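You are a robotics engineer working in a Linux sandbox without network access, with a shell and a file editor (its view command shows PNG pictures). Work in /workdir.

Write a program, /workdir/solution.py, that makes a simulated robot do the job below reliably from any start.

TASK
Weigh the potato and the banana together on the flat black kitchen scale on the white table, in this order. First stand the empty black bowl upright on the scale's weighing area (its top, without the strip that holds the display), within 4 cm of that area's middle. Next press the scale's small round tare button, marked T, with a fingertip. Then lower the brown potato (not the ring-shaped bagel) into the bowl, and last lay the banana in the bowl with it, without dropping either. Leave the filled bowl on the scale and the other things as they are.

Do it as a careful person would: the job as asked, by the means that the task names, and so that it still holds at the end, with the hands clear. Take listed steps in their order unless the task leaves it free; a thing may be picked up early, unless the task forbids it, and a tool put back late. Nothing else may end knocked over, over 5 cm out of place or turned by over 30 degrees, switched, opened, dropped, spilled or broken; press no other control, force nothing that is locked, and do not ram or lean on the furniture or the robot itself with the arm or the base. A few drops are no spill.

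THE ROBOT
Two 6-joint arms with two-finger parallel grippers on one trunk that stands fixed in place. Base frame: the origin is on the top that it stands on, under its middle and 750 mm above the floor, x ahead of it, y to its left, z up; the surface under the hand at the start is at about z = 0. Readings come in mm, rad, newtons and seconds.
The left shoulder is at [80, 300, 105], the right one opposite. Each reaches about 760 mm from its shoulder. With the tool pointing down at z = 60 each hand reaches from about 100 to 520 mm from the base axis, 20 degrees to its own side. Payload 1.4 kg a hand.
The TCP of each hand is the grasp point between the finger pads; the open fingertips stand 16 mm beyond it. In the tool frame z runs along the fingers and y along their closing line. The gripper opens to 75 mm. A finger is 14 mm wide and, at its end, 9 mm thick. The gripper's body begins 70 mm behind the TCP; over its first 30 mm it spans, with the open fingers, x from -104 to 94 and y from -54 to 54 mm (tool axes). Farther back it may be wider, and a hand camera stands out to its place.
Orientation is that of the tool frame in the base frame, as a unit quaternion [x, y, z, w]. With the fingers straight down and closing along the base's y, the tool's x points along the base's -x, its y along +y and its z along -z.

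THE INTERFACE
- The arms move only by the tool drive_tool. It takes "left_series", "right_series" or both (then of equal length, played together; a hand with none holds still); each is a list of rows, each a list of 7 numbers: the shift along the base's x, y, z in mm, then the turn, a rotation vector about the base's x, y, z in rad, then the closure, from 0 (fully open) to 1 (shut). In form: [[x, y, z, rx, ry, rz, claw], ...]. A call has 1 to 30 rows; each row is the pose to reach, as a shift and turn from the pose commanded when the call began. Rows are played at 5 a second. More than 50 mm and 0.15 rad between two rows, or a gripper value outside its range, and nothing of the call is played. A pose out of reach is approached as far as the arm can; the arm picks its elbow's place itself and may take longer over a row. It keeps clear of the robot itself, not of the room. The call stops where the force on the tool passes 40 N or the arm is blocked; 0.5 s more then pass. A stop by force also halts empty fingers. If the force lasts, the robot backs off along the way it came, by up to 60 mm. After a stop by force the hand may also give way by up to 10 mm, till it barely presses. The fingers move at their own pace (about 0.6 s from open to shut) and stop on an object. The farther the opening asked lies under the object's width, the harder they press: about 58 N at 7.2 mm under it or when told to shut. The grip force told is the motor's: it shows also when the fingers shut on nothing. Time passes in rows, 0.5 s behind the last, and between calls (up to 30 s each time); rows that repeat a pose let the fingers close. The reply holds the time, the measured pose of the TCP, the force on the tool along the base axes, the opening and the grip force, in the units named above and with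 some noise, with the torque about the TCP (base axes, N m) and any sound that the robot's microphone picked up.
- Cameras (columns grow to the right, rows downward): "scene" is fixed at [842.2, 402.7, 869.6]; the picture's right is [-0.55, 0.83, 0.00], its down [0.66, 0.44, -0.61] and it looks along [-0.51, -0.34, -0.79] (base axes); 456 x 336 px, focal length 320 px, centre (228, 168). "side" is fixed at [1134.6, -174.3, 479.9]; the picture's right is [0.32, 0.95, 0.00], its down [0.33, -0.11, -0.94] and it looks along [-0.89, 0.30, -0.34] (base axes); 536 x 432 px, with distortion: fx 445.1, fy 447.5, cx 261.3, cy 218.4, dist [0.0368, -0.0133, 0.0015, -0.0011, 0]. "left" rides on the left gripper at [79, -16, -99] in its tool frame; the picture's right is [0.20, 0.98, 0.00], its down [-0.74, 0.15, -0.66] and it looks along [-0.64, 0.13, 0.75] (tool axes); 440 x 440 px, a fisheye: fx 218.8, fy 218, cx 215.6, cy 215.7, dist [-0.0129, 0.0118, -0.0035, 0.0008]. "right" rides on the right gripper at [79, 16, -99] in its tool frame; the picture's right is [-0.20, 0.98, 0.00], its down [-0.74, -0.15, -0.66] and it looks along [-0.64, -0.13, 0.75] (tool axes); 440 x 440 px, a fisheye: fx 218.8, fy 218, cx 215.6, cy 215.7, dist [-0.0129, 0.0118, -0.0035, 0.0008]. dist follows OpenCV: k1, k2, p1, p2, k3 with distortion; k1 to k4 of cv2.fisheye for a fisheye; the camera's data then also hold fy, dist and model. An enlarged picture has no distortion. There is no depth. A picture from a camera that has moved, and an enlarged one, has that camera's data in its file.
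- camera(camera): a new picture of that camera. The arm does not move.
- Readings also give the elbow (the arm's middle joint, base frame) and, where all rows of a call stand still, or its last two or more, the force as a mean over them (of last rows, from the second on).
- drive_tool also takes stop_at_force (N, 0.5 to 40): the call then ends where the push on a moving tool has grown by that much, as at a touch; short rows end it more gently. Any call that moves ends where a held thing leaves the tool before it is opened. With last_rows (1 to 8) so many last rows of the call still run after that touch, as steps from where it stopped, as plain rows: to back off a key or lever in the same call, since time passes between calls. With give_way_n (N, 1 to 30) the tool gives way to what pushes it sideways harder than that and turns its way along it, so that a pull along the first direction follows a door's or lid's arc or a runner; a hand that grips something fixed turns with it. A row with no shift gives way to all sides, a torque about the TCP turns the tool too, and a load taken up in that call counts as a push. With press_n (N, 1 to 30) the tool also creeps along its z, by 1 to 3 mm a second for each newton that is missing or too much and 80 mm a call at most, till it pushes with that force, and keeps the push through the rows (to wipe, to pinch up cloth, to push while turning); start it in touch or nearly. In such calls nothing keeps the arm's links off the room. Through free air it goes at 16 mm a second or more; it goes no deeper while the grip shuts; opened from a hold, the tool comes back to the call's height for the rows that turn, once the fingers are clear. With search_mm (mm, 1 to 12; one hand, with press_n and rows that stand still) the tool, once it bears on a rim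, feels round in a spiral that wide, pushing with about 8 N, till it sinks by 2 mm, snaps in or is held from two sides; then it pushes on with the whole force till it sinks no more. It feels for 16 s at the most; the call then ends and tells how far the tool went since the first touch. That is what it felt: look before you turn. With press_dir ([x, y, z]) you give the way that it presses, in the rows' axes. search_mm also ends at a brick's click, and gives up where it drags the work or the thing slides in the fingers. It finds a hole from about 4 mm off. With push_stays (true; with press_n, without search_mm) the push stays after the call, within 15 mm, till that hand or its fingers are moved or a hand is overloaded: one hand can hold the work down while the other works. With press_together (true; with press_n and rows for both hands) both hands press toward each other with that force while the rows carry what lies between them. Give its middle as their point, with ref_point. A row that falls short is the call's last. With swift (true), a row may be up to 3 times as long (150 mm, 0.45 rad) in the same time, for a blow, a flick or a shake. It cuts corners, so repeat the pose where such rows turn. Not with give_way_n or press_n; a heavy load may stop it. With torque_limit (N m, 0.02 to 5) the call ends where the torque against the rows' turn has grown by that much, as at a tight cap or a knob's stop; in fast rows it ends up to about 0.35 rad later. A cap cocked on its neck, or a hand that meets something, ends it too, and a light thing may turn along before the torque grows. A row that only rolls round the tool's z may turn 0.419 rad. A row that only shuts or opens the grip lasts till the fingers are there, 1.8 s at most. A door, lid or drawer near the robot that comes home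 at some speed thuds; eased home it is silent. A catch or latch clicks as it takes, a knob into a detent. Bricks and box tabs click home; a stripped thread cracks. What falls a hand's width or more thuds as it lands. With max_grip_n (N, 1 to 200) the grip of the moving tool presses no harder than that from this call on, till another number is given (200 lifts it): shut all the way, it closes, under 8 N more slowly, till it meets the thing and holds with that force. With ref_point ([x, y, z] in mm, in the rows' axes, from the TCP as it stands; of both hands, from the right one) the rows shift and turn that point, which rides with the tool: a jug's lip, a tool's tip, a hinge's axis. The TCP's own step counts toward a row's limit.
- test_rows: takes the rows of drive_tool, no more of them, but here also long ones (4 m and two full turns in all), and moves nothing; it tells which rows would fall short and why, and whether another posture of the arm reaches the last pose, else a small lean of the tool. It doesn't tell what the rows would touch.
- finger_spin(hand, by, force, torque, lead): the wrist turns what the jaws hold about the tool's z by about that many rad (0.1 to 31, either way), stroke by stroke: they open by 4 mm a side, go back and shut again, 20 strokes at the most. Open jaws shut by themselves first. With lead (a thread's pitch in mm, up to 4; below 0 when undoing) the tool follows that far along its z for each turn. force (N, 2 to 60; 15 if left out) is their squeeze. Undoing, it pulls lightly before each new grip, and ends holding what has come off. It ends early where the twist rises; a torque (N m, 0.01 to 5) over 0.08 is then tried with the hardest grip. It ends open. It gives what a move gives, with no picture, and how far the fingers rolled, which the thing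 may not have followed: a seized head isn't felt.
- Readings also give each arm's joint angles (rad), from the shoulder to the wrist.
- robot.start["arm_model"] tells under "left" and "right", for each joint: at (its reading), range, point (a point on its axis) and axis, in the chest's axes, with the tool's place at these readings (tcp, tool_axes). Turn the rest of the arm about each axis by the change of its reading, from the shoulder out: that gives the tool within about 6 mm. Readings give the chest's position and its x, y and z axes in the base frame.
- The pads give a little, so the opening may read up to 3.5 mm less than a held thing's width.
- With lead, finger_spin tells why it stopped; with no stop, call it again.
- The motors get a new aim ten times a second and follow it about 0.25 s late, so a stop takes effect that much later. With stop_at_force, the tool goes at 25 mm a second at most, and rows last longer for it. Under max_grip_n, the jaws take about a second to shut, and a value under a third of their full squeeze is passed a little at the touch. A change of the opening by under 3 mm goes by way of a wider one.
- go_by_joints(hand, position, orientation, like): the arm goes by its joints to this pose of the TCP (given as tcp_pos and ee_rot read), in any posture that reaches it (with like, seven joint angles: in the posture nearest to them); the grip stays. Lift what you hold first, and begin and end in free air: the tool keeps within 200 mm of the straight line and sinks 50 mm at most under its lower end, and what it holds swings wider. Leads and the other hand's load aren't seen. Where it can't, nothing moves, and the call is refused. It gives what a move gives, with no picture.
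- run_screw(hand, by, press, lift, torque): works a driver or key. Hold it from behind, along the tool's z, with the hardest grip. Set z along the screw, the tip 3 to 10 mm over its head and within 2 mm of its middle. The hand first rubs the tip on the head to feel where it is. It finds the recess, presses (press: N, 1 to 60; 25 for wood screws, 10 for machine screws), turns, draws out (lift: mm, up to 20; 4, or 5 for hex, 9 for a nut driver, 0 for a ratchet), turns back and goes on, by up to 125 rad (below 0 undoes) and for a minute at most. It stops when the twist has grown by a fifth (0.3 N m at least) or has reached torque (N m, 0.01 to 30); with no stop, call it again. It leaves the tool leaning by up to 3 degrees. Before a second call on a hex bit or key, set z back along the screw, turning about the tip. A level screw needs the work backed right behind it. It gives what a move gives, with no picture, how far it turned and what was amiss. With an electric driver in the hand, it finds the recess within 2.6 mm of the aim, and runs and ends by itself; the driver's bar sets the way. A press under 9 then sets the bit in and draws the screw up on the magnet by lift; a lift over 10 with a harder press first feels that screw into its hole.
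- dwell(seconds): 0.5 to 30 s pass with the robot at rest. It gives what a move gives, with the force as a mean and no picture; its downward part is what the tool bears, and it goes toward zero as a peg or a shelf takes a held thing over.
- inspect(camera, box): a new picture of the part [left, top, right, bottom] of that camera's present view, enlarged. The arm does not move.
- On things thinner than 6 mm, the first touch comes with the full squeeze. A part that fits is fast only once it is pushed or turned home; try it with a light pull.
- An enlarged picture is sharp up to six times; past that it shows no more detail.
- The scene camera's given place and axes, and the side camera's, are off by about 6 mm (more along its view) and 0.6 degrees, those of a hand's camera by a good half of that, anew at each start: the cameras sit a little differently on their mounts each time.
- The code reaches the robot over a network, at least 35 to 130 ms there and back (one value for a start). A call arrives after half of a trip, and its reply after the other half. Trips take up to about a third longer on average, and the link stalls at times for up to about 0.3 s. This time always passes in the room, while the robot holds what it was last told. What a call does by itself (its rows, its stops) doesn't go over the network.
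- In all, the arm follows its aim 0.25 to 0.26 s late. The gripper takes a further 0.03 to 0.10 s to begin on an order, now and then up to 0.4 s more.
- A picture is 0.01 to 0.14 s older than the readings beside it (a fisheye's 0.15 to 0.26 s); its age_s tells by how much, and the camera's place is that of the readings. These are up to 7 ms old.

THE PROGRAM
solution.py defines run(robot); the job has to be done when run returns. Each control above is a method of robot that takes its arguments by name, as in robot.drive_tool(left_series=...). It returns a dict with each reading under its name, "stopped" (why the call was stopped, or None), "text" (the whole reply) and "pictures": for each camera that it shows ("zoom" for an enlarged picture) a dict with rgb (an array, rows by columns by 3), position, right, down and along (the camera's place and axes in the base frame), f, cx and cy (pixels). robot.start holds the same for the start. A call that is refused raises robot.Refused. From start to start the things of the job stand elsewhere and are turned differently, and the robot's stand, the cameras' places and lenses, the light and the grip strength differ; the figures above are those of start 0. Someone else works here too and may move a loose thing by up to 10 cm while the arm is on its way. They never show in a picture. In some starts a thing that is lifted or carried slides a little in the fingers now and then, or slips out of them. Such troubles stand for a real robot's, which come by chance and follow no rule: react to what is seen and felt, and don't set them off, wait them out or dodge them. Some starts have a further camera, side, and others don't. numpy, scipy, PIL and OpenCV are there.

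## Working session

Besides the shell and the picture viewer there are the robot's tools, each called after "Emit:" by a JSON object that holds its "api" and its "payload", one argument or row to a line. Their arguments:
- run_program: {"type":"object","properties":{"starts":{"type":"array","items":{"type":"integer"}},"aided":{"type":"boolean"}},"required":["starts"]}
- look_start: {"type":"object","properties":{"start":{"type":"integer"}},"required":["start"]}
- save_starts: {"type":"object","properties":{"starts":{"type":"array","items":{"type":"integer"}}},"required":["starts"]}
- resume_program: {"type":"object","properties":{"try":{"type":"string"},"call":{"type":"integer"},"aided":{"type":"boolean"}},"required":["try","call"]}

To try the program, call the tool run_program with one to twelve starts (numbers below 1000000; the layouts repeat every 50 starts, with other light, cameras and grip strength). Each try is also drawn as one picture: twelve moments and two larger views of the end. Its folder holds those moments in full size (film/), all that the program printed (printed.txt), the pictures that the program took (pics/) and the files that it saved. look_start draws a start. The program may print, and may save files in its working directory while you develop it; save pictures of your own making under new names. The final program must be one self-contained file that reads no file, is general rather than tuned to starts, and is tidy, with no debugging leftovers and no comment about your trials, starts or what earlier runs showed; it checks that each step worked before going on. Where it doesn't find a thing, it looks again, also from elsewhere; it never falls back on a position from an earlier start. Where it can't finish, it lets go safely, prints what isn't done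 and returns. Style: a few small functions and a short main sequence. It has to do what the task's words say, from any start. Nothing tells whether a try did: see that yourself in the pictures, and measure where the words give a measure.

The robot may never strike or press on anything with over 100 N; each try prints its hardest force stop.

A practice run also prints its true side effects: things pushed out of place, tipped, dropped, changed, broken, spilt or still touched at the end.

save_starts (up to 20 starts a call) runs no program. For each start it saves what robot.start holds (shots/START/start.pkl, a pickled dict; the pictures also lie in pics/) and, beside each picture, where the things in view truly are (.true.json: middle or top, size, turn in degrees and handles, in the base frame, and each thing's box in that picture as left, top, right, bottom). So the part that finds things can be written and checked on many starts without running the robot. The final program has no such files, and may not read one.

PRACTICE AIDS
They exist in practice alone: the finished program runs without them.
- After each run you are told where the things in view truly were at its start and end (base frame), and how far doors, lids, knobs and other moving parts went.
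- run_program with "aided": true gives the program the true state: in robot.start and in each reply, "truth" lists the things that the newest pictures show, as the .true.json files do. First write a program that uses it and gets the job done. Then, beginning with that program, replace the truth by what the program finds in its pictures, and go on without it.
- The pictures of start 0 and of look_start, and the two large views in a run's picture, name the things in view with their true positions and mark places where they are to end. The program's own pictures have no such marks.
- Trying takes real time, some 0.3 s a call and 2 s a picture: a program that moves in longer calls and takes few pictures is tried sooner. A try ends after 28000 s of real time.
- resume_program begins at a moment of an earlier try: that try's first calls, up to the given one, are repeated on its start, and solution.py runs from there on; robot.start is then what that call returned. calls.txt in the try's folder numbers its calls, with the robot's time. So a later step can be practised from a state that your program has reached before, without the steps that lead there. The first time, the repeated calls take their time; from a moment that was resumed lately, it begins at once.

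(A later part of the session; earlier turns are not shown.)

Emit:
{"api": "run_program", "payload": {
  "starts": [1,2,6,7,4,8],
  "aided": true
}}

```text
start 1: the program ran to its end; ended at 56 s after 42 calls; force stops 0; side effects: none; picture: runs/004_start1/film.png
truly, at the start (base frame, mm): takeout bowl middle [240.0, 309.0, 35.0], turned 125.0 degrees; kitchen scale pan top [412.0, 30.0, 18.0], turned 90.0 degrees; kitchen scale tare button middle [516.0, 85.0, 19.0], slid to -0.0 (shut 0.0, open 2.0); potato middle [358.0, -155.0, 24.0], turned -81.0 degrees; banana middle [205.0, 108.0, 16.0]; wide usb plug middle [404.0, -338.0, 3.0], turned 40.0 degrees; cross screwdriver middle [340.0, -510.0, 15.0], turned -172.0 degrees; raisin bagel middle [240.0, -93.0, 19.0]; kitchen scale middle [430.0, 30.0, 9.0], turned 90.0 degrees; chilli middle [241.0, 22.0, 9.0], turned 180.0 degrees; long usb cable middle [112.0, -420.0, 2.0]; carrot middle [360.0, 650.0, 16.0], turned -105.0 degrees; apple middle [230.0, 590.0, 33.0], turned -150.0 degrees; laptop power button middle [280.0, -629.0, 9.0], slid to -0.0 (shut 0.0, open 2.0); onion middle [120.0, 550.0, 39.0], turned -170.0 degrees
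truly, at the end (base frame, mm): takeout bowl middle [240.0, 309.0, 35.0], turned 125.0 degrees; kitchen scale pan top [412.0, 30.0, 18.0], turned 90.0 degrees; kitchen scale tare button middle [516.0, 85.0, 19.0], slid to -0.0 (shut 0.0, open 2.0); potato middle [358.0, -155.0, 24.0], turned -81.0 degrees; banana middle [205.0, 108.0, 16.0]; wide usb plug middle [404.0, -338.0, 3.0], turned 40.0 degrees; cross screwdriver middle [340.0, -510.0, 15.0], turned -172.0 degrees; raisin bagel middle [240.0, -93.0, 19.0]; long usb cable middle [112.0, -420.0, 2.0]; kitchen scale middle [430.0, 30.0, 9.0], turned 90.0 degrees; chilli middle [241.0, 22.0, 9.0], turned 180.0 degrees; apple middle [230.0, 590.0, 33.0], turned -150.0 degrees; onion middle [120.0, 550.0, 39.0], turned -170.0 degrees; carrot middle [360.0, 650.0, 16.0], turned -105.0 degrees; laptop power button middle [280.0, -629.0, 9.0], slid to -0.0 (shut 0.0, open 2.0); paper cup middle [-20.0, 530.0, 56.0], turned 180.0 degrees
truly, parts that move: kitchen scale tare button slides from 0 (shut) to 2 (open) mm: -0 at the start, -0 to -0 on the way, -0 at the end; laptop power button slides from 0 (shut) to 2 (open) mm: -0 at the start, -0 to -0 on the way, -0 at the end
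2.2, -1.4] open 75.2 0.2 None [] 1.8s
go left t 5.7 pos [452.8  31.1 121.7] err [0.8 1.1 1.7] [ 0.3 -0.2 -0.1] F [-1.0, 2.4, 0.4] open 75.2 0.1 None [] 1.1s
go left t 7.2 pos [434.6  31.   72.1] err [2.6 1.  2.1] [-0.2 -0.7 -0.1] F [-5.1, 4.1, -1.6] open 75.2 0.0 None [] 1.0s
go left t 9.9 pos [410.3  28.9  76.4] err [-1.7 -1.1 -3.6] [ 0.1  0.5 -0.4] F [1.5, -0.1, -0.8] open 75.2 0.1 None [] 1.8s
go left t 14.1 pos [411.6  29.4  79.9] err [-0.4 -0.6 -0.1] [-0.3  0.7  0.4] F [3.1, -2.7, 1.0] open 75.2 0.0 None [] 3.0s
go left t 16.8 pos [411.9  29.8  80.3] err [-0.1 -0.2  0.3] [ 0.6 -0.2 -0.3] F [2.6, -2.1, 0.8] open 75.2 0.1 None [] 2.3s
go left t 18.5 pos [364.9  80.7 107.9] err [ 2.9  0.7 -2.1] [-0.  -0.5  0.1] F [2.6, -3.0, 0.6] open 75.2 0.1 None [] 1.3s
go left t 21.5 pos [408.4 119.5 132.2] err [-3.6 -0.5  2.2] [0.2 0.7 0.6] F [1.7, -1.6, 1.2] open 75.2 0.1 None [] 2.2s
go left t 24.6 pos [431.9  30.  120. ] err [-0.1  0.   0. ] [ 0.7 -0.1 -0.4] F [2.6, -1.8, 1.2] open 75.2 0.1 None [] 2.5s
 left t 27.6 pos [332.4 299.  148.8] err [ 2.4 -1.  -1.2] [ 0.1 -0.4  0.4] F [2.1, 0.8, -0.3] open 75.2 0.2 None [] 2.2s
 right t 28.8 pos [ 329.4 -299.3  149.5] err [-0.6  0.7 -0.5] [ 0.2  0.2 -0.1] F [3.5, -1.3, 0.9] open 75.0 0.2 None [] 1.5s
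go right t 31.9 pos [411.5 -29.4 160.4] err [-0.5  0.6  0.4] [ 0.1 -0.4 -0.4] F [-3.2, -1.9, -2.0] open 75.0 0.0 None [] 2.1s
go right t 33.7 pos [452.8  29.3 121.7] err [ 0.8 -0.7  1.7] [-0.4  0.2 -0.1] F [-4.9, -3.1, -2.0] open 75.0 0.0 None [] 1.2s
go right t 35.3 pos [434.   29.8  69.9] err [ 2.  -0.2 -0.1] [ 0.4 -0.4  0.3] F [1.2, 1.1, 0.9] open 75.0 0.0 None [] 1.1s
go right t 38.0 pos [409.7  30.2  77.2] err [-2.3  0.2 -2.8] [-0.3  0.4 -0.1] F [-1.8, -1.6, 0.0] open 75.0 0.0 None [] 1.9s
go right t 42.1 pos [411.8  28.3  80.2] err [-0.2 -1.7  0.2] [-0.7  0.2  0.4] F [3.8, 2.8, 0.2] open 75.0 0.0 None [] 3.1s
go right t 44.9 pos [412.4  31.9  82.5] err [0.4 1.9 2.5] [ 0.9  0.3 -0.5] F [-3.6, -4.3, -1.5] open 75.0 0.0 None [] 1.8s
go right t 46.6 pos [362.3 -20.1 107.7] err [ 0.3 -0.1 -2.3] [0.  0.1 0.5] F [3.3, 3.3, 2.0] open 75.0 0.1 None [] 1.2s
go right t 49.6 pos [412.2 -61.8 130.2] err [ 0.2 -1.8  0.2] [-0.3 -0.3 -0.4] F [-2.9, -1.5, -2.2] open 75.0 0.0 None [] 2.0s
go right t 52.7 pos [431.   30.8 118.7] err [-1.   0.8 -1.3] [-0.1 -0.   0.6] F [2.4, 1.6, 1.5] open 75.0 0.0 None [] 2.1s
 right t 56.1 pos [ 330.2 -300.9  152.1] err [ 0.2 -0.9  2.1] [-0.4 -0.6 -0.4] F [-3.5, -0.8, -1.9] open 75.0 0.1 None [] 2.4s

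start 2: the program ran to its end; ended at 54 s after 42 calls; force stops 0; side effects: none; picture: runs/004_start2/film.png
truly, at the start (base frame, mm): takeout bowl middle [444.0, 270.0, 35.0], turned -180.0 degrees; kitchen scale pan top [362.0, 30.0, 18.0], turned 90.0 degrees; kitchen scale tare button middle [466.0, 85.0, 19.0], slid to -0.0 (shut 0.0, open 2.0); potato middle [384.0, -125.0, 24.0], turned 127.0 degrees; banana middle [155.0, 108.0, 16.0]; wide usb plug middle [354.0, -338.0, 3.0], turned 40.0 degrees; cross screwdriver middle [290.0, -510.0, 15.0], turned -172.0 degrees; kitchen scale middle [380.0, 30.0, 9.0], turned 90.0 degrees; raisin bagel middle [190.0, -93.0, 19.0]; carrot middle [310.0, 650.0, 16.0], turned -105.0 degrees; chilli middle [191.0, 22.0, 9.0], turned 180.0 degrees; apple middle [180.0, 590.0, 33.0], turned -150.0 degrees; long usb cable middle [62.0, -420.0, 2.0]; laptop power button middle [230.0, -629.0, 9.0], slid to -0.0 (shut 0.0, open 2.0); onion middle [70.0, 550.0, 39.0], turned -170.0 degrees
truly, at the end (base frame, mm): takeout bowl middle [444.0, 270.0, 35.0], turned -180.0 degrees; kitchen scale pan top [362.0, 30.0, 18.0], turned 90.0 degrees; kitchen scale tare button middle [466.0, 85.0, 19.0], slid to -0.0 (shut 0.0, open 2.0); potato middle [384.0, -125.0, 24.0], turned 127.0 degrees; banana middle [155.0, 108.0, 16.0]; wide usb plug middle [354.0, -338.0, 3.0], turned 40.0 degrees; cross screwdriver middle [290.0, -510.0, 15.0], turned -172.0 degrees; raisin bagel middle [190.0, -93.0, 19.0]; kitchen scale middle [380.0, 30.0, 9.0], turned 90.0 degrees; long usb cable middle [62.0, -420.0, 2.0]; chilli middle [191.0, 22.0, 9.0], turned 180.0 degrees; apple middle [180.0, 590.0, 33.0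], turned -150.0 degrees; carrot middle [310.0, 650.0, 16.0], turned -105.0 degrees; laptop power button middle [230.0, -629.0, 9.0], slid to -0.0 (shut 0.0, open 2.0); onion middle [70.0, 550.0, 39.0], turned -170.0 degrees
truly, parts that move: kitchen scale tare button slides from 0 (shut) to 2 (open) mm: -0 at the start, -0 to -0 on the way, -0 at the end; laptop power button slides from 0 (shut) to 2 (open) mm: -0 at the start, -0 to -0 on the way, -0 at the end
] F [2.3, -0.1, 1.2] open 74.8 0.1 None [] 1.7s
go left t 5.5 pos [402.9  30.3 121.4] err [0.9 0.3 1.4] [-0.1 -0.   0.2] F [-3.7, 2.8, -2.1] open 74.8 0.1 None [] 1.1s
go left t 6.9 pos [382.8  28.5  71. ] err [ 0.8 -1.5  1. ] [-0.2 -0.5 -0.3] F [-1.1, 0.4, 0.8] open 74.8 0.0 None [] 1.0s
go left t 9.5 pos [360.7  31.1  76.7] err [-1.3  1.1 -3.3] [ 0.4  0.6 -0.3] F [3.5, -3.1, 1.4] open 74.8 0.1 None [] 1.8s
go left t 13.6 pos [361.9  29.   80.8] err [-0.1 -1.   0.8] [-0.1  0.8  0.3] F [3.5, -2.6, 0.5] open 74.8 0.2 None [] 2.9s
go left t 16.2 pos [362.9  31.3  81.7] err [0.9 1.3 1.7] [ 0.4 -0.4 -0.6] F [-2.6, 2.7, -0.1] open 74.8 0.0 None [] 1.9s
go left t 17.8 pos [311.7  78.9 108.4] err [-0.3 -1.1 -1.6] [-0.1 -0.3 -0.1] F [2.1, -3.1, 1.5] open 74.8 0.1 None [] 1.3s
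go left t 20.7 pos [361.1 120.5 129.7] err [-0.9  0.5 -0.3] [0.4 0.6 0.8] F [1.7, -2.0, 0.9] open 74.8 0.2 None [] 2.2s
go left t 23.7 pos [381.9  30.7 119.8] err [-0.1  0.7 -0.2] [ 0.4 -0.2 -0. ] F [2.2, -1.5, 1.1] open 74.8 0.0 None [] 2.3s
 left t 26.3 pos [330.9 297.9 150.9] err [ 0.9 -2.1  0.9] [-0.1 -0.7  0.2] F [-4.3, 0.3, -2.0] open 74.8 0.0 None [] 2.1s
 right t 27.6 pos [ 329.9 -299.7  149.7] err [-0.1  0.3 -0.3] [0.1 0.5 0. ] F [4.0, 0.3, 2.8] open 75.2 0.0 None [] 1.5s
go right t 30.6 pos [360.4 -31.3 160.6] err [-1.6 -1.3  0.6] [ 0.1 -0.1 -0.4] F [-2.9, -2.5, -2.4] open 75.2 0.1 None [] 2.1s
go right t 32.3 pos [402.8  29.2 120.2] err [ 0.8 -0.8  0.2] [ 0.  -0.1  0.1] F [-1.3, -0.1, 1.0] open 75.2 0.0 None [] 1.2s
go right t 33.7 pos [382.8  32.   71.8] err [0.8 2.  1.8] [ 0.3 -0.3  0.3] F [-2.6, -2.4, 0.5] open 75.2 0.1 None [] 1.1s
go right t 36.3 pos [361.3  29.2  76.3] err [-0.7 -0.8 -3.7] [-0.3  0.3 -0.4] F [1.8, 2.1, -0.2] open 75.2 0.0 None [] 1.8s
go right t 40.4 pos [362.7  30.1  80.4] err [0.7 0.1 0.4] [-0.9 -0.5  0.7] F [2.2, 3.1, 1.2] open 75.2 0.0 None [] 3.2s
go right t 43.0 pos [362.8  30.8  81.5] err [0.8 0.8 1.5] [ 0.5  0.7 -0.9] F [-1.9, -3.1, -1.6] open 75.2 0.1 None [] 2.0s
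go right t 44.6 pos [312.2 -18.4 108.2] err [ 0.2  1.6 -1.8] [-0.2 -0.1  0.5] F [1.1, 0.5, -0.2] open 75.2 0.0 None [] 1.2s
go right t 47.5 pos [360.4 -62.8 130.6] err [-1.6 -2.8  0.6] [-0.3  0.1 -0.2] F [2.4, 1.9, 1.4] open 75.2 0.1 None [] 1.9s
go right t 50.5 pos [382.5  29.3 119.4] err [ 0.5 -0.7 -0.6] [-0.4 -0.2  0.3] F [2.3, 2.7, -0.2] open 75.2 0.1 None [] 2.1s
 right t 53.5 pos [ 331.  -297.1  151. ] err [1.  2.9 1. ] [-0.1 -0.4 -0.7] F [-1.5, -0.3, -1.2] open 75.2 0.1 None [] 2.1s

start 6: the program ran to its end; ended at 53 s after 42 calls; force stops 0; side effects: none; picture: runs/004_start6/film.png
truly, at the start (base frame, mm): takeout bowl middle [390.0, -253.0, 35.0], turned 112.0 degrees; kitchen scale pan top [238.0, 20.0, 18.0], turned -90.0 degrees; kitchen scale tare button middle [134.0, -35.0, 19.0], slid to -0.0 (shut 0.0, open 2.0); potato middle [405.0, 239.0, 24.0], turned -168.0 degrees; banana middle [445.0, -58.0, 16.0]; raisin bagel middle [410.0, 143.0, 19.0]; wide usb plug middle [246.0, 388.0, 3.0], turned -140.0 degrees; long usb cable middle [538.0, 470.0, 2.0]; onion middle [530.0, -500.0, 39.0], turned 10.0 degrees; apple middle [420.0, -540.0, 33.0], turned 30.0 degrees; chilli middle [409.0, 28.0, 9.0], turned 0.0 degrees; cross screwdriver middle [310.0, 560.0, 15.0], turned 8.0 degrees; carrot middle [290.0, -600.0, 16.0], turned 75.0 degrees; kitchen scale middle [220.0, 20.0, 9.0], turned -90.0 degrees; slim usb plug middle [736.0, 400.0, 3.0], turned -98.0 degrees; laptop power button middle [370.0, 679.0, 9.0], slid to -0.0 (shut 0.0, open 2.0)
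truly, at the end (base frame, mm): takeout bowl middle [390.0, -253.0, 35.0], turned 112.0 degrees; kitchen scale pan top [238.0, 20.0, 18.0], turned -90.0 degrees; kitchen scale tare button middle [134.0, -35.0, 19.0], slid to -0.0 (shut 0.0, open 2.0); potato middle [405.0, 239.0, 24.0], turned -168.0 degrees; banana middle [445.0, -58.0, 16.0]; wide usb plug middle [246.0, 388.0, 3.0], turned -140.0 degrees; raisin bagel middle [410.0, 143.0, 19.0]; apple middle [420.0, -540.0, 33.0], turned 30.0 degrees; carrot middle [290.0, -600.0, 16.0], turned 75.0 degrees; long usb cable middle [538.0, 470.0, 2.0]; onion middle [530.0, -500.0, 39.0], turned 10.0 degrees; chilli middle [409.0, 28.0, 9.0], turned 0.0 degrees; kitchen scale middle [220.0, 20.0, 9.0], turned -90.0 degrees; paper cup middle [670.0, -480.0, 56.0], turned 0.0 degrees; slim usb plug middle [736.0, 400.0, 3.0], turned -98.0 degrees
truly, parts that move: kitchen scale tare button slides from 0 (shut) to 2 (open) mm: -0 at the start, -0 to -0 on the way, -0 at the end; laptop power button slides from 0 (shut) to 2 (open) mm: -0 at the start, -0 to -0 on the way, -0 at the end
0.6, 1.5, -1.9] open 75.3 0.1 None [] 1.8s
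go left t 5.4 pos [278.7  20.6 120.4] err [0.7 0.6 0.4] [-0.2 -0.1 -0.1] F [-1.6, 2.5, -1.4] open 75.3 0.1 None [] 1.3s
go left t 6.9 pos [260.3  17.7  70.2] err [ 2.3 -2.3  0.2] [-0.3 -0.3 -0.2] F [1.2, -0.2, 0.9] open 75.3 0.1 None [] 1.2s
go left t 9.3 pos [238.3  19.3  79.6] err [ 0.3 -0.7 -0.4] [ 0.2 -0.3 -0.3] F [1.4, -2.2, 1.0] open 75.3 0.0 None [] 1.7s
go left t 13.3 pos [237.2  20.6  80.7] err [-0.8  0.6  0.7] [0.2 0.5 0.7] F [0.9, -3.5, 0.7] open 75.3 0.1 None [] 2.8s
go left t 16.0 pos [238.1  20.4  80.1] err [0.1 0.4 0.1] [ 0.3 -0.7 -0.4] F [-0.4, -1.4, 0.7] open 75.3 0.2 None [] 2.0s
go left t 17.6 pos [186.3  68.8 109.5] err [-1.7 -1.2 -0.5] [-0.1  0.  -0.2] F [1.6, -0.8, 0.3] open 75.3 0.2 None [] 1.4s
go left t 20.4 pos [237.8 110.2 130.6] err [-0.2  0.2  0.6] [0.3 0.5 0.9] F [0.7, -3.0, 1.4] open 75.3 0.2 None [] 2.0s
go left t 23.5 pos [258.9  21.1 119.4] err [ 0.9  1.1 -0.6] [ 0.2 -0.3 -0.6] F [1.1, -0.4, -0.2] open 75.3 0.2 None [] 2.4s
 left t 26.1 pos [328.5 299.1 149.5] err [-1.5 -0.9 -0.5] [ 0.2 -0.2  0.6] F [-2.6, 0.2, -2.1] open 75.3 0.0 None [] 1.9s
 right t 27.2 pos [ 329.  -299.9  150.9] err [-1.   0.1  0.9] [ 0.1  0.4 -0.2] F [3.3, -0.1, 1.6] open 75.0 0.1 None [] 1.5s
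go right t 30.3 pos [238.1 -41.1 158.8] err [ 0.1 -1.1 -1.2] [ 0.1 -0.   0. ] F [0.1, 0.6, 1.2] open 75.0 0.0 None [] 2.1s
go right t 31.9 pos [278.4  21.2 120.5] err [0.4 1.2 0.5] [-0.2 -0.3  0.1] F [-2.0, -2.9, -1.8] open 75.0 0.0 None [] 1.3s
go right t 33.3 pos [257.7  20.1  71.1] err [-0.3  0.1  1.1] [ 0.3 -0.3  0.1] F [-1.1, -3.0, -1.7] open 75.0 0.0 None [] 1.1s
go right t 36.0 pos [237.4  19.4  77.6] err [-0.6 -0.6 -2.4] [-0.4  0.2 -0.2] F [1.7, 2.7, 0.2] open 75.0 0.0 None [] 1.8s
go right t 40.0 pos [239.2  19.2  80.2] err [ 1.2 -0.8  0.2] [-0.6 -0.3  0.2] F [1.5, 3.1, 0.7] open 75.0 0.1 None [] 3.1s
go right t 42.6 pos [238.2  21.1  81.7] err [0.2 1.1 1.7] [ 0.4  0.3 -0.2] F [-1.3, -1.5, -0.7] open 75.0 0.1 None [] 1.8s
go right t 44.3 pos [187.3 -28.3 108.2] err [-0.7  1.7 -1.8] [-0.2 -0.1  0.3] F [0.5, -0.3, -1.9] open 75.0 0.1 None [] 1.5s
go right t 47.1 pos [238.9 -71.6 130. ] err [ 0.9 -1.6  0. ] [-0.2  0.2 -0.4] F [1.1, 2.0, 0.6] open 75.0 0.0 None [] 2.1s
go right t 50.1 pos [256.7  19.6 120.8] err [-1.3 -0.4  0.8] [-0.1 -0.2  0.3] F [0.4, 0.3, 0.4] open 75.0 0.2 None [] 2.1s
 right t 53.0 pos [ 329.7 -298.7  149.9] err [-0.3  1.3 -0.1] [ 0.  -0.3 -0.3] F [-3.1, 0.3, -2.7] open 75.0 0.0 None [] 2.1s

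start 7: the program ran to its end; ended at 56 s after 42 calls; force stops 0; side effects: none; picture: runs/004_start7/film.png
truly, at the start (base frame, mm): takeout bowl middle [396.0, 321.0, 35.0], turned -23.0 degrees; kitchen scale pan top [362.0, 80.0, 18.0], turned 90.0 degrees; kitchen scale tare button middle [466.0, 135.0, 19.0], slid to -0.0 (shut 0.0, open 2.0); potato middle [259.0, -195.0, 24.0], turned 108.0 degrees; banana middle [155.0, 158.0, 16.0]; wide usb plug middle [354.0, -288.0, 3.0], turned 40.0 degrees; cross screwdriver middle [290.0, -460.0, 15.0], turned -172.0 degrees; kitchen scale middle [380.0, 80.0, 9.0], turned 90.0 degrees; chilli middle [191.0, 72.0, 9.0], turned 180.0 degrees; raisin bagel middle [190.0, -43.0, 19.0]; laptop power button middle [230.0, -579.0, 9.0], slid to -0.0 (shut 0.0, open 2.0); long usb cable middle [62.0, -370.0, 2.0]; carrot middle [310.0, 700.0, 16.0], turned -105.0 degrees; apple middle [180.0, 640.0, 33.0], turned -150.0 degrees
truly, at the end (base frame, mm): takeout bowl middle [396.0, 321.0, 35.0], turned -23.0 degrees; kitchen scale pan top [362.0, 80.0, 18.0], turned 90.0 degrees; kitchen scale tare button middle [466.0, 135.0, 19.0], slid to -0.0 (shut 0.0, open 2.0); potato middle [259.0, -195.0, 24.0], turned 108.0 degrees; banana middle [155.0, 158.0, 16.0]; wide usb plug middle [354.0, -288.0, 3.0], turned 40.0 degrees; cross screwdriver middle [290.0, -460.0, 15.0], turned -172.0 degrees; kitchen scale middle [380.0, 80.0, 9.0], turned 90.0 degrees; chilli middle [191.0, 72.0, 9.0], turned 180.0 degrees; long usb cable middle [62.0, -370.0, 2.0]; raisin bagel middle [190.0, -43.0, 19.0]; laptop power button middle [230.0, -579.0, 9.0], slid to -0.0 (shut 0.0, open 2.0); apple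 middle [180.0, 640.0, 33.0], turned -150.0 degrees; carrot middle [310.0, 700.0, 16.0], turned -105.0 degrees; tape wad middle [-45.0, -358.0, 4.0], turned 150.0 degrees; onion middle [70.0, 600.0, 39.0], turned -170.0 degrees
truly, parts that move: kitchen scale tare button slides from 0 (shut) to 2 (open) mm: -0 at the start, -0 to -0 on the way, -0 at the end; laptop power button slides from 0 (shut) to 2 (open) mm: -0 at the start, -0 to -0 on the way, -0 at the end
.6, 0.0, 0.6] open 75.0 0.2 None [] 1.8s
go left t 5.4 pos [402.5  80.7 119.4] err [ 0.5  0.7 -0.6] [0.2 0.  0.3] F [-3.0, 2.5, -1.3] open 75.0 0.1 None [] 1.3s
go left t 6.9 pos [382.7  79.5  71.1] err [ 0.7 -0.5  1.1] [-0.4 -0.6 -0.2] F [-1.0, 2.5, -0.3] open 75.0 0.1 None [] 1.1s
go left t 9.7 pos [363.2  80.   78.8] err [ 1.2  0.  -1.2] [ 0.5  0.3 -0.6] F [2.9, -1.9, 1.2] open 75.0 0.0 None [] 1.9s
go left t 13.9 pos [360.3  80.   80.2] err [-1.7  0.   0.2] [-0.2  0.7  0.7] F [2.1, -1.6, 0.7] open 75.0 0.1 None [] 2.8s
go left t 16.7 pos [363.8  80.6  81.1] err [1.8 0.6 1.1] [ 0.5 -0.3 -0.7] F [-2.6, 1.5, -1.1] open 75.0 0.2 None [] 1.8s
go left t 18.4 pos [312.4 129.3 108.4] err [ 0.4 -0.7 -1.6] [-0.1 -0.   0.3] F [1.9, -1.0, 1.2] open 75.0 0.0 None [] 1.1s
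go left t 21.4 pos [360.  169.7 130.8] err [-2.  -0.3  0.8] [0.2 0.4 0.4] F [0.4, -0.3, -0.8] open 75.0 0.0 None [] 2.1s
go left t 24.6 pos [382.6  79.9 119.1] err [ 0.6 -0.1 -0.9] [ 0.2 -0.1 -0.4] F [3.3, -2.0, 1.6] open 75.0 0.1 None [] 2.0s
 left t 26.9 pos [329.8 299.7 150.7] err [-0.2 -0.3  0.7] [-0.  -0.3  0.6] F [-2.9, -0.6, -3.1] open 75.0 0.0 None [] 1.9s
 right t 28.2 pos [ 329.7 -299.9  149.2] err [-0.3  0.1 -0.8] [ 0.1  0.2 -0.1] F [2.9, 0.7, 1.8] open 75.1 0.0 None [] 1.5s
go right t 31.6 pos [360.9  17.3 161.7] err [-1.1 -2.7  1.7] [ 0.2 -0.  -0.3] F [-1.2, -1.8, -1.5] open 75.1 0.3 None [] 2.2s
go right t 33.3 pos [401.8  81.4 117.7] err [-0.2  1.4 -2.3] [-0.4  0.   0. ] F [2.1, 2.4, 1.7] open 75.1 0.1 None [] 1.2s
go right t 34.9 pos [385.5  80.5  73.3] err [3.5 0.5 3.3] [ 0.3 -0.7 -0.1] F [-1.6, -1.8, 0.7] open 75.1 0.0 None [] 1.0s
go right t 37.7 pos [359.3  80.   77.1] err [-2.7  0.  -2.9] [-0.6  0.7  0. ] F [4.0, 3.7, 0.9] open 75.1 0.0 None [] 1.9s
go right t 41.9 pos [362.6  79.6  78.9] err [ 0.6 -0.4 -1.1] [-1.   0.   0.5] F [3.9, 5.2, 0.8] open 75.1 0.1 None [] 2.6s
go right t 44.6 pos [362.8  81.   83. ] err [0.8 1.  3. ] [ 0.9  0.5 -0.7] F [-2.8, -4.2, -0.6] open 75.1 0.0 None [] 1.9s
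go right t 46.4 pos [311.   31.1 108. ] err [-1.   1.1 -2. ] [-0.1  0.2  0.3] F [3.0, 2.9, 1.8] open 75.1 0.0 None [] 1.1s
go right t 49.4 pos [361.2 -11.6 130.1] err [-0.8 -1.6  0.1] [-0.1 -0.1 -0.1] F [0.0, 0.9, -1.9] open 75.1 0.1 None [] 1.9s
go right t 52.7 pos [381.6  79.5 118.8] err [-0.4 -0.5 -1.2] [-0.4 -0.3  0.3] F [1.1, -0.1, -1.0] open 75.1 0.1 None [] 2.1s
 right t 56.1 pos [ 332.1 -297.9  151.9] err [2.1 2.1 1.9] [ 0.  -0.4 -0.3] F [-2.5, -0.3, -1.1] open 75.1 0.0 None [] 2.3s

start 4: the program ran to its end; ended at 55 s after 42 calls; force stops 0; side effects: none; picture: runs/004_start4/film.png
truly, at the start (base frame, mm): takeout bowl middle [497.0, 217.0, 35.0], turned -19.0 degrees; kitchen scale pan top [412.0, -20.0, 18.0], turned 90.0 degrees; kitchen scale tare button middle [516.0, 35.0, 19.0], slid to -0.0 (shut 0.0, open 2.0); potato middle [241.0, -283.0, 24.0], turned 92.0 degrees; banana middle [205.0, 58.0, 16.0]; wide usb plug middle [404.0, -388.0, 3.0], turned 40.0 degrees; raisin bagel middle [240.0, -143.0, 19.0]; cross screwdriver middle [340.0, -560.0, 15.0], turned -172.0 degrees; kitchen scale middle [430.0, -20.0, 9.0], turned 90.0 degrees; carrot middle [360.0, 600.0, 16.0], turned -105.0 degrees; apple middle [230.0, 540.0, 33.0], turned -150.0 degrees; chilli middle [241.0, -28.0, 9.0], turned 180.0 degrees; long usb cable middle [112.0, -470.0, 2.0]; onion middle [120.0, 500.0, 39.0], turned -170.0 degrees; laptop power button middle [280.0, -679.0, 9.0], slid to -0.0 (shut 0.0, open 2.0); tape wad middle [5.0, -458.0, 4.0], turned 150.0 degrees
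truly, at the end (base frame, mm): takeout bowl middle [497.0, 217.0, 35.0], turned -19.0 degrees; kitchen scale pan top [412.0, -20.0, 18.0], turned 90.0 degrees; kitchen scale tare button middle [516.0, 35.0, 19.0], slid to -0.0 (shut 0.0, open 2.0); potato middle [241.0, -283.0, 24.0], turned 92.0 degrees; banana middle [205.0, 58.0, 16.0]; wide usb plug middle [404.0, -388.0, 3.0], turned 40.0 degrees; raisin bagel middle [240.0, -143.0, 19.0]; apple middle [230.0, 540.0, 33.0], turned -150.0 degrees; cross screwdriver middle [340.0, -560.0, 15.0], turned -172.0 degrees; carrot middle [360.0, 600.0, 16.0], turned -105.0 degrees; onion middle [120.0, 500.0, 39.0], turned -170.0 degrees; long usb cable middle [112.0, -470.0, 2.0]; chilli middle [241.0, -28.0, 9.0], turned 180.0 degrees; kitchen scale middle [430.0, -20.0, 9.0], turned 90.0 degrees; tape wad middle [5.0, -458.0, 4.0], turned 150.0 degrees; paper cup middle [-20.0, 480.0, 56.0], turned 180.0 degrees
truly, parts that move: kitchen scale tare button slides from 0 (shut) to 2 (open) mm: -0 at the start, -0 to -0 on the way, -0 at the end; laptop power button slides from 0 (shut) to 2 (open) mm: -0 at the start, -0 to -0 on the way, -0 at the end
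, -2.2] open 74.9 0.0 None [] 2.0s
go left t 6.0 pos [451.3 -21.  120.4] err [-0.7 -1.   0.4] [ 0.2 -0.1 -0. ] F [-4.8, 3.7, -2.0] open 74.9 0.1 None [] 1.1s
go left t 7.5 pos [434.1 -20.4  71.2] err [ 2.1 -0.4  1.2] [-0.1 -0.4  0.1] F [-4.4, 4.3, -1.7] open 74.9 0.1 None [] 1.0s
go left t 10.2 pos [410.5 -18.6  77.7] err [-1.5  1.4 -2.3] [ 0.2  0.2 -0.6] F [3.5, -4.2, 0.2] open 74.9 0.1 None [] 2.0s
go left t 14.3 pos [412.  -21.3  79.5] err [ 0.  -1.3 -0.5] [-0.3  0.7  0.4] F [2.9, -2.9, 0.8] open 74.9 0.1 None [] 2.7s
go left t 17.0 pos [413.3 -19.7  83.5] err [1.3 0.3 3.5] [ 0.5 -0.5 -0.6] F [-3.9, 3.8, -2.5] open 74.9 0.0 None [] 1.8s
go left t 18.6 pos [362.5  29.2 106.7] err [ 0.5 -0.8 -3.3] [-0.2  0.   0.3] F [3.5, -3.1, 1.1] open 74.9 0.0 None [] 1.3s
go left t 21.8 pos [411.2  71.1 131.5] err [-0.8  1.1  1.5] [0.2 0.2 0.8] F [0.8, -0.3, -0.4] open 74.9 0.0 None [] 2.3s
go left t 24.8 pos [430.5 -19.  117.7] err [-1.5  1.  -2.3] [ 0.4 -0.1 -0.5] F [3.1, -3.3, -0.8] open 74.9 0.1 None [] 2.3s
 left t 27.9 pos [330.7 297.9 152.1] err [ 0.7 -2.1  2.1] [ 0.1 -0.4  0.4] F [-1.1, 0.4, -1.9] open 74.9 0.1 None [] 2.1s
 right t 29.1 pos [ 329.8 -298.4  150.9] err [-0.2  1.6  0.9] [0.2 0.4 0.1] F [3.2, 0.0, 2.5] open 75.0 0.0 None [] 1.3s
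go right t 31.8 pos [409.9 -80.9 161.6] err [-2.1 -0.9  1.6] [ 0.3 -0.  -0.4] F [-2.6, -1.0, -1.6] open 75.0 0.1 None [] 1.8s
go right t 33.5 pos [452.6 -21.6 119.8] err [ 0.6 -1.6 -0.2] [ 0.  -0.3 -0.1] F [0.9, 1.4, 1.5] open 75.0 0.2 None [] 1.2s
go right t 35.0 pos [433.2 -19.   69. ] err [ 1.2  1.  -1. ] [ 0.  -0.5  0.2] F [-1.9, -0.8, 0.1] open 75.0 0.0 None [] 1.1s
go right t 37.7 pos [412.  -20.1  77.9] err [ 0.  -0.1 -2.1] [-0.7  0.6 -0.2] F [3.0, 2.5, 0.4] open 75.0 0.1 None [] 1.9s
go right t 41.8 pos [412.5 -21.6  78.9] err [ 0.5 -1.6 -1.1] [-0.9 -0.2  0.3] F [0.5, 1.2, 0.3] open 75.0 0.0 None [] 3.2s
go right t 44.5 pos [411.9 -18.2  82.4] err [-0.1  1.8  2.4] [ 0.5  0.3 -0.3] F [0.0, -0.7, -0.2] open 75.0 0.1 None [] 1.8s
go right t 46.2 pos [361.7 -68.  110.1] err [-0.3  2.   0.1] [0.1 0.2 0.2] F [-2.2, -1.5, -1.7] open 75.0 0.1 None [] 1.2s
go right t 49.1 pos [ 410.9 -113.   128.6] err [-1.1 -3.  -1.4] [-0.2 -0.2 -0.1] F [2.1, 1.7, 0.4] open 75.0 0.1 None [] 2.1s
go right t 52.1 pos [433.3 -20.1 119.2] err [ 1.3 -0.1 -0.8] [-0.4  0.1  0.4] F [1.0, 0.3, -0.6] open 75.0 0.1 None [] 2.3s
 right t 54.9 pos [ 330.8 -298.2  153.2] err [0.8 1.8 3.2] [ 0.2 -0.8 -0.6] F [-2.2, 0.8, -1.2] open 75.0 0.0 None [] 1.8s

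start 8: the program ran to its end; ended at 56 s after 42 calls; force stops 0; side effects: none; picture: runs/004_start8/film.png
truly, at the start (base frame, mm): takeout bowl middle [408.0, -147.0, 35.0], turned 174.0 degrees; kitchen scale pan top [238.0, 120.0, 18.0], turned -90.0 degrees; kitchen scale tare button middle [134.0, 65.0, 19.0], slid to -0.0 (shut 0.0, open 2.0); potato middle [244.0, 332.0, 24.0], turned 40.0 degrees; banana middle [445.0, 42.0, 16.0]; raisin bagel middle [410.0, 243.0, 19.0]; apple middle [420.0, -440.0, 33.0], turned 30.0 degrees; onion middle [530.0, -400.0, 39.0], turned 10.0 degrees; chilli middle [409.0, 128.0, 9.0], turned 0.0 degrees; carrot middle [290.0, -500.0, 16.0], turned 75.0 degrees; wide usb plug middle [246.0, 488.0, 3.0], turned -140.0 degrees; kitchen scale middle [220.0, 120.0, 9.0], turned -90.0 degrees; paper cup middle [670.0, -380.0, 56.0], turned 0.0 degrees; long usb cable middle [538.0, 570.0, 2.0]; dinner plate middle [600.0, -600.0, 13.0], turned 0.0 degrees; hex key middle [390.0, -670.0, 3.0], turned 85.0 degrees
truly, at the end (base frame, mm): takeout bowl middle [408.0, -147.0, 35.0], turned 174.0 degrees; kitchen scale pan top [238.0, 120.0, 18.0], turned -90.0 degrees; kitchen scale tare button middle [134.0, 65.0, 19.0], slid to -0.0 (shut 0.0, open 2.0); potato middle [244.0, 332.0, 24.0], turned 40.0 degrees; banana middle [445.0, 42.0, 16.0]; raisin bagel middle [410.0, 243.0, 19.0]; apple middle [420.0, -440.0, 33.0], turned 30.0 degrees; carrot middle [290.0, -500.0, 16.0], turned 75.0 degrees; chilli middle [409.0, 128.0, 9.0], turned 0.0 degrees; onion middle [530.0, -400.0, 39.0], turned 10.0 degrees; kitchen scale middle [220.0, 120.0, 9.0], turned -90.0 degrees; wide usb plug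 middle [246.0, 488.0, 3.0], turned -140.0 degrees; paper cup middle [670.0, -380.0, 56.0], turned 0.0 degrees; long usb cable middle [538.0, 570.0, 2.0]; masking tape middle [260.0, -660.0, 13.0], turned 0.0 degrees; hex key middle [390.0, -670.0, 3.0], turned 85.0 degrees
truly, parts that move: kitchen scale tare button slides from 0 (shut) to 2 (open) mm: -0 at the start, -0 to -0 on the way, -0 at the end
open 75.1 0.0 None [] 1.8s
go left t 5.5 pos [276.8 120.3 121.3] err [-1.2  0.3  1.3] [0.2 0.1 0.1] F [1.7, 0.3, 1.2] open 75.1 0.0 None [] 1.2s
go left t 7.1 pos [258.7 119.7  70.9] err [ 0.7 -0.3  0.9] [ 0.3 -0.4 -0. ] F [-0.2, 2.1, 0.2] open 75.1 0.0 None [] 1.1s
go left t 9.6 pos [241.7 119.5  78.6] err [ 3.7 -0.5 -1.4] [-0.2 -0.7  0. ] F [0.8, -2.5, 0.7] open 75.1 0.1 None [] 1.9s
go left t 13.8 pos [235.  119.5  79.6] err [-3.  -0.5 -0.4] [0.1 0.1 0.6] F [1.5, -1.2, 1.1] open 75.1 0.1 None [] 2.8s
go left t 16.5 pos [238.4 121.6  79.9] err [ 0.4  1.6 -0.1] [ 0.7 -0.2 -0.6] F [-1.6, 1.1, 0.2] open 75.1 0.1 None [] 1.8s
go left t 18.2 pos [189.  169.7 108.7] err [ 1.  -0.3 -1.3] [-0.  -0.2  0.3] F [0.7, -1.2, -0.4] open 75.1 0.1 None [] 1.3s
go left t 20.9 pos [236.6 208.1 131. ] err [-1.4 -1.9  1. ] [-0.1  0.4  0.1] F [0.6, -1.5, 2.2] open 75.1 0.1 None [] 1.7s
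go left t 23.9 pos [257.5 121.5 120.5] err [-0.5  1.5  0.5] [ 0.4  0.6 -0.6] F [-0.2, -1.7, -0.3] open 75.1 0.0 None [] 2.0s
 left t 26.2 pos [330.6 298.8 149.3] err [ 0.6 -1.2 -0.7] [ 0.2 -0.4  0.2] F [-3.1, -1.3, -2.7] open 75.1 0.1 None [] 2.0s
 right t 27.4 pos [ 330.5 -297.8  149.5] err [ 0.5  2.2 -0.5] [ 0.4  0.1 -0.2] F [2.5, -0.1, 1.6] open 74.9 0.1 None [] 1.3s
go right t 31.2 pos [237.   57.4 160.6] err [-1.  -2.6  0.6] [-0.3 -0.3 -0.5] F [-2.0, -3.8, -2.3] open 74.9 0.1 None [] 2.5s
go right t 32.9 pos [277.  118.7 120.8] err [-1.  -1.3  0.8] [ 0.  -0.1 -0.1] F [-1.7, -3.4, -1.1] open 74.9 0.0 None [] 1.2s
go right t 34.5 pos [260.5 119.8  71.4] err [ 2.5 -0.2  1.4] [ 0.3 -0.4  0.2] F [-0.2, -3.6, -1.5] open 74.9 0.0 None [] 1.2s
go right t 37.2 pos [236.5 121.3  75.9] err [-1.5  1.3 -4.1] [-0.6  0.7  0.1] F [1.3, 4.5, 0.8] open 74.9 0.0 None [] 1.8s
go right t 41.3 pos [238.4 120.2  80.2] err [0.4 0.2 0.2] [-0.7 -0.3  0.5] F [-0.2, -0.1, -0.3] open 74.9 0.1 None [] 2.7s
go right t 44.0 pos [237.8 121.6  82.6] err [-0.2  1.6  2.6] [ 0.3  0.6 -0.7] F [-1.9, -3.7, -0.9] open 74.9 0.0 None [] 1.7s
go right t 45.7 pos [189.   70.4 107.4] err [ 1.   0.4 -2.6] [ 0.2 -0.   0.3] F [1.5, 3.6, 1.1] open 74.9 0.1 None [] 1.2s
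go right t 48.7 pos [237.1  28.4 131.6] err [-0.9 -1.6  1.6] [-0.3 -0.3 -0.2] F [0.8, 4.0, 0.5] open 74.9 0.1 None [] 2.0s
go right t 52.0 pos [257.4 119.8 120.9] err [-0.6 -0.2  0.9] [-0.  -0.4  0.3] F [-0.2, -0.2, 1.3] open 74.9 0.0 None [] 2.2s
 right t 55.7 pos [ 332.  -299.5  148.7] err [ 2.   0.5 -1.3] [ 0.1 -0.4 -0.3] F [-3.0, -0.2, -2.2] open 74.9 0.0 None [] 2.5s
```

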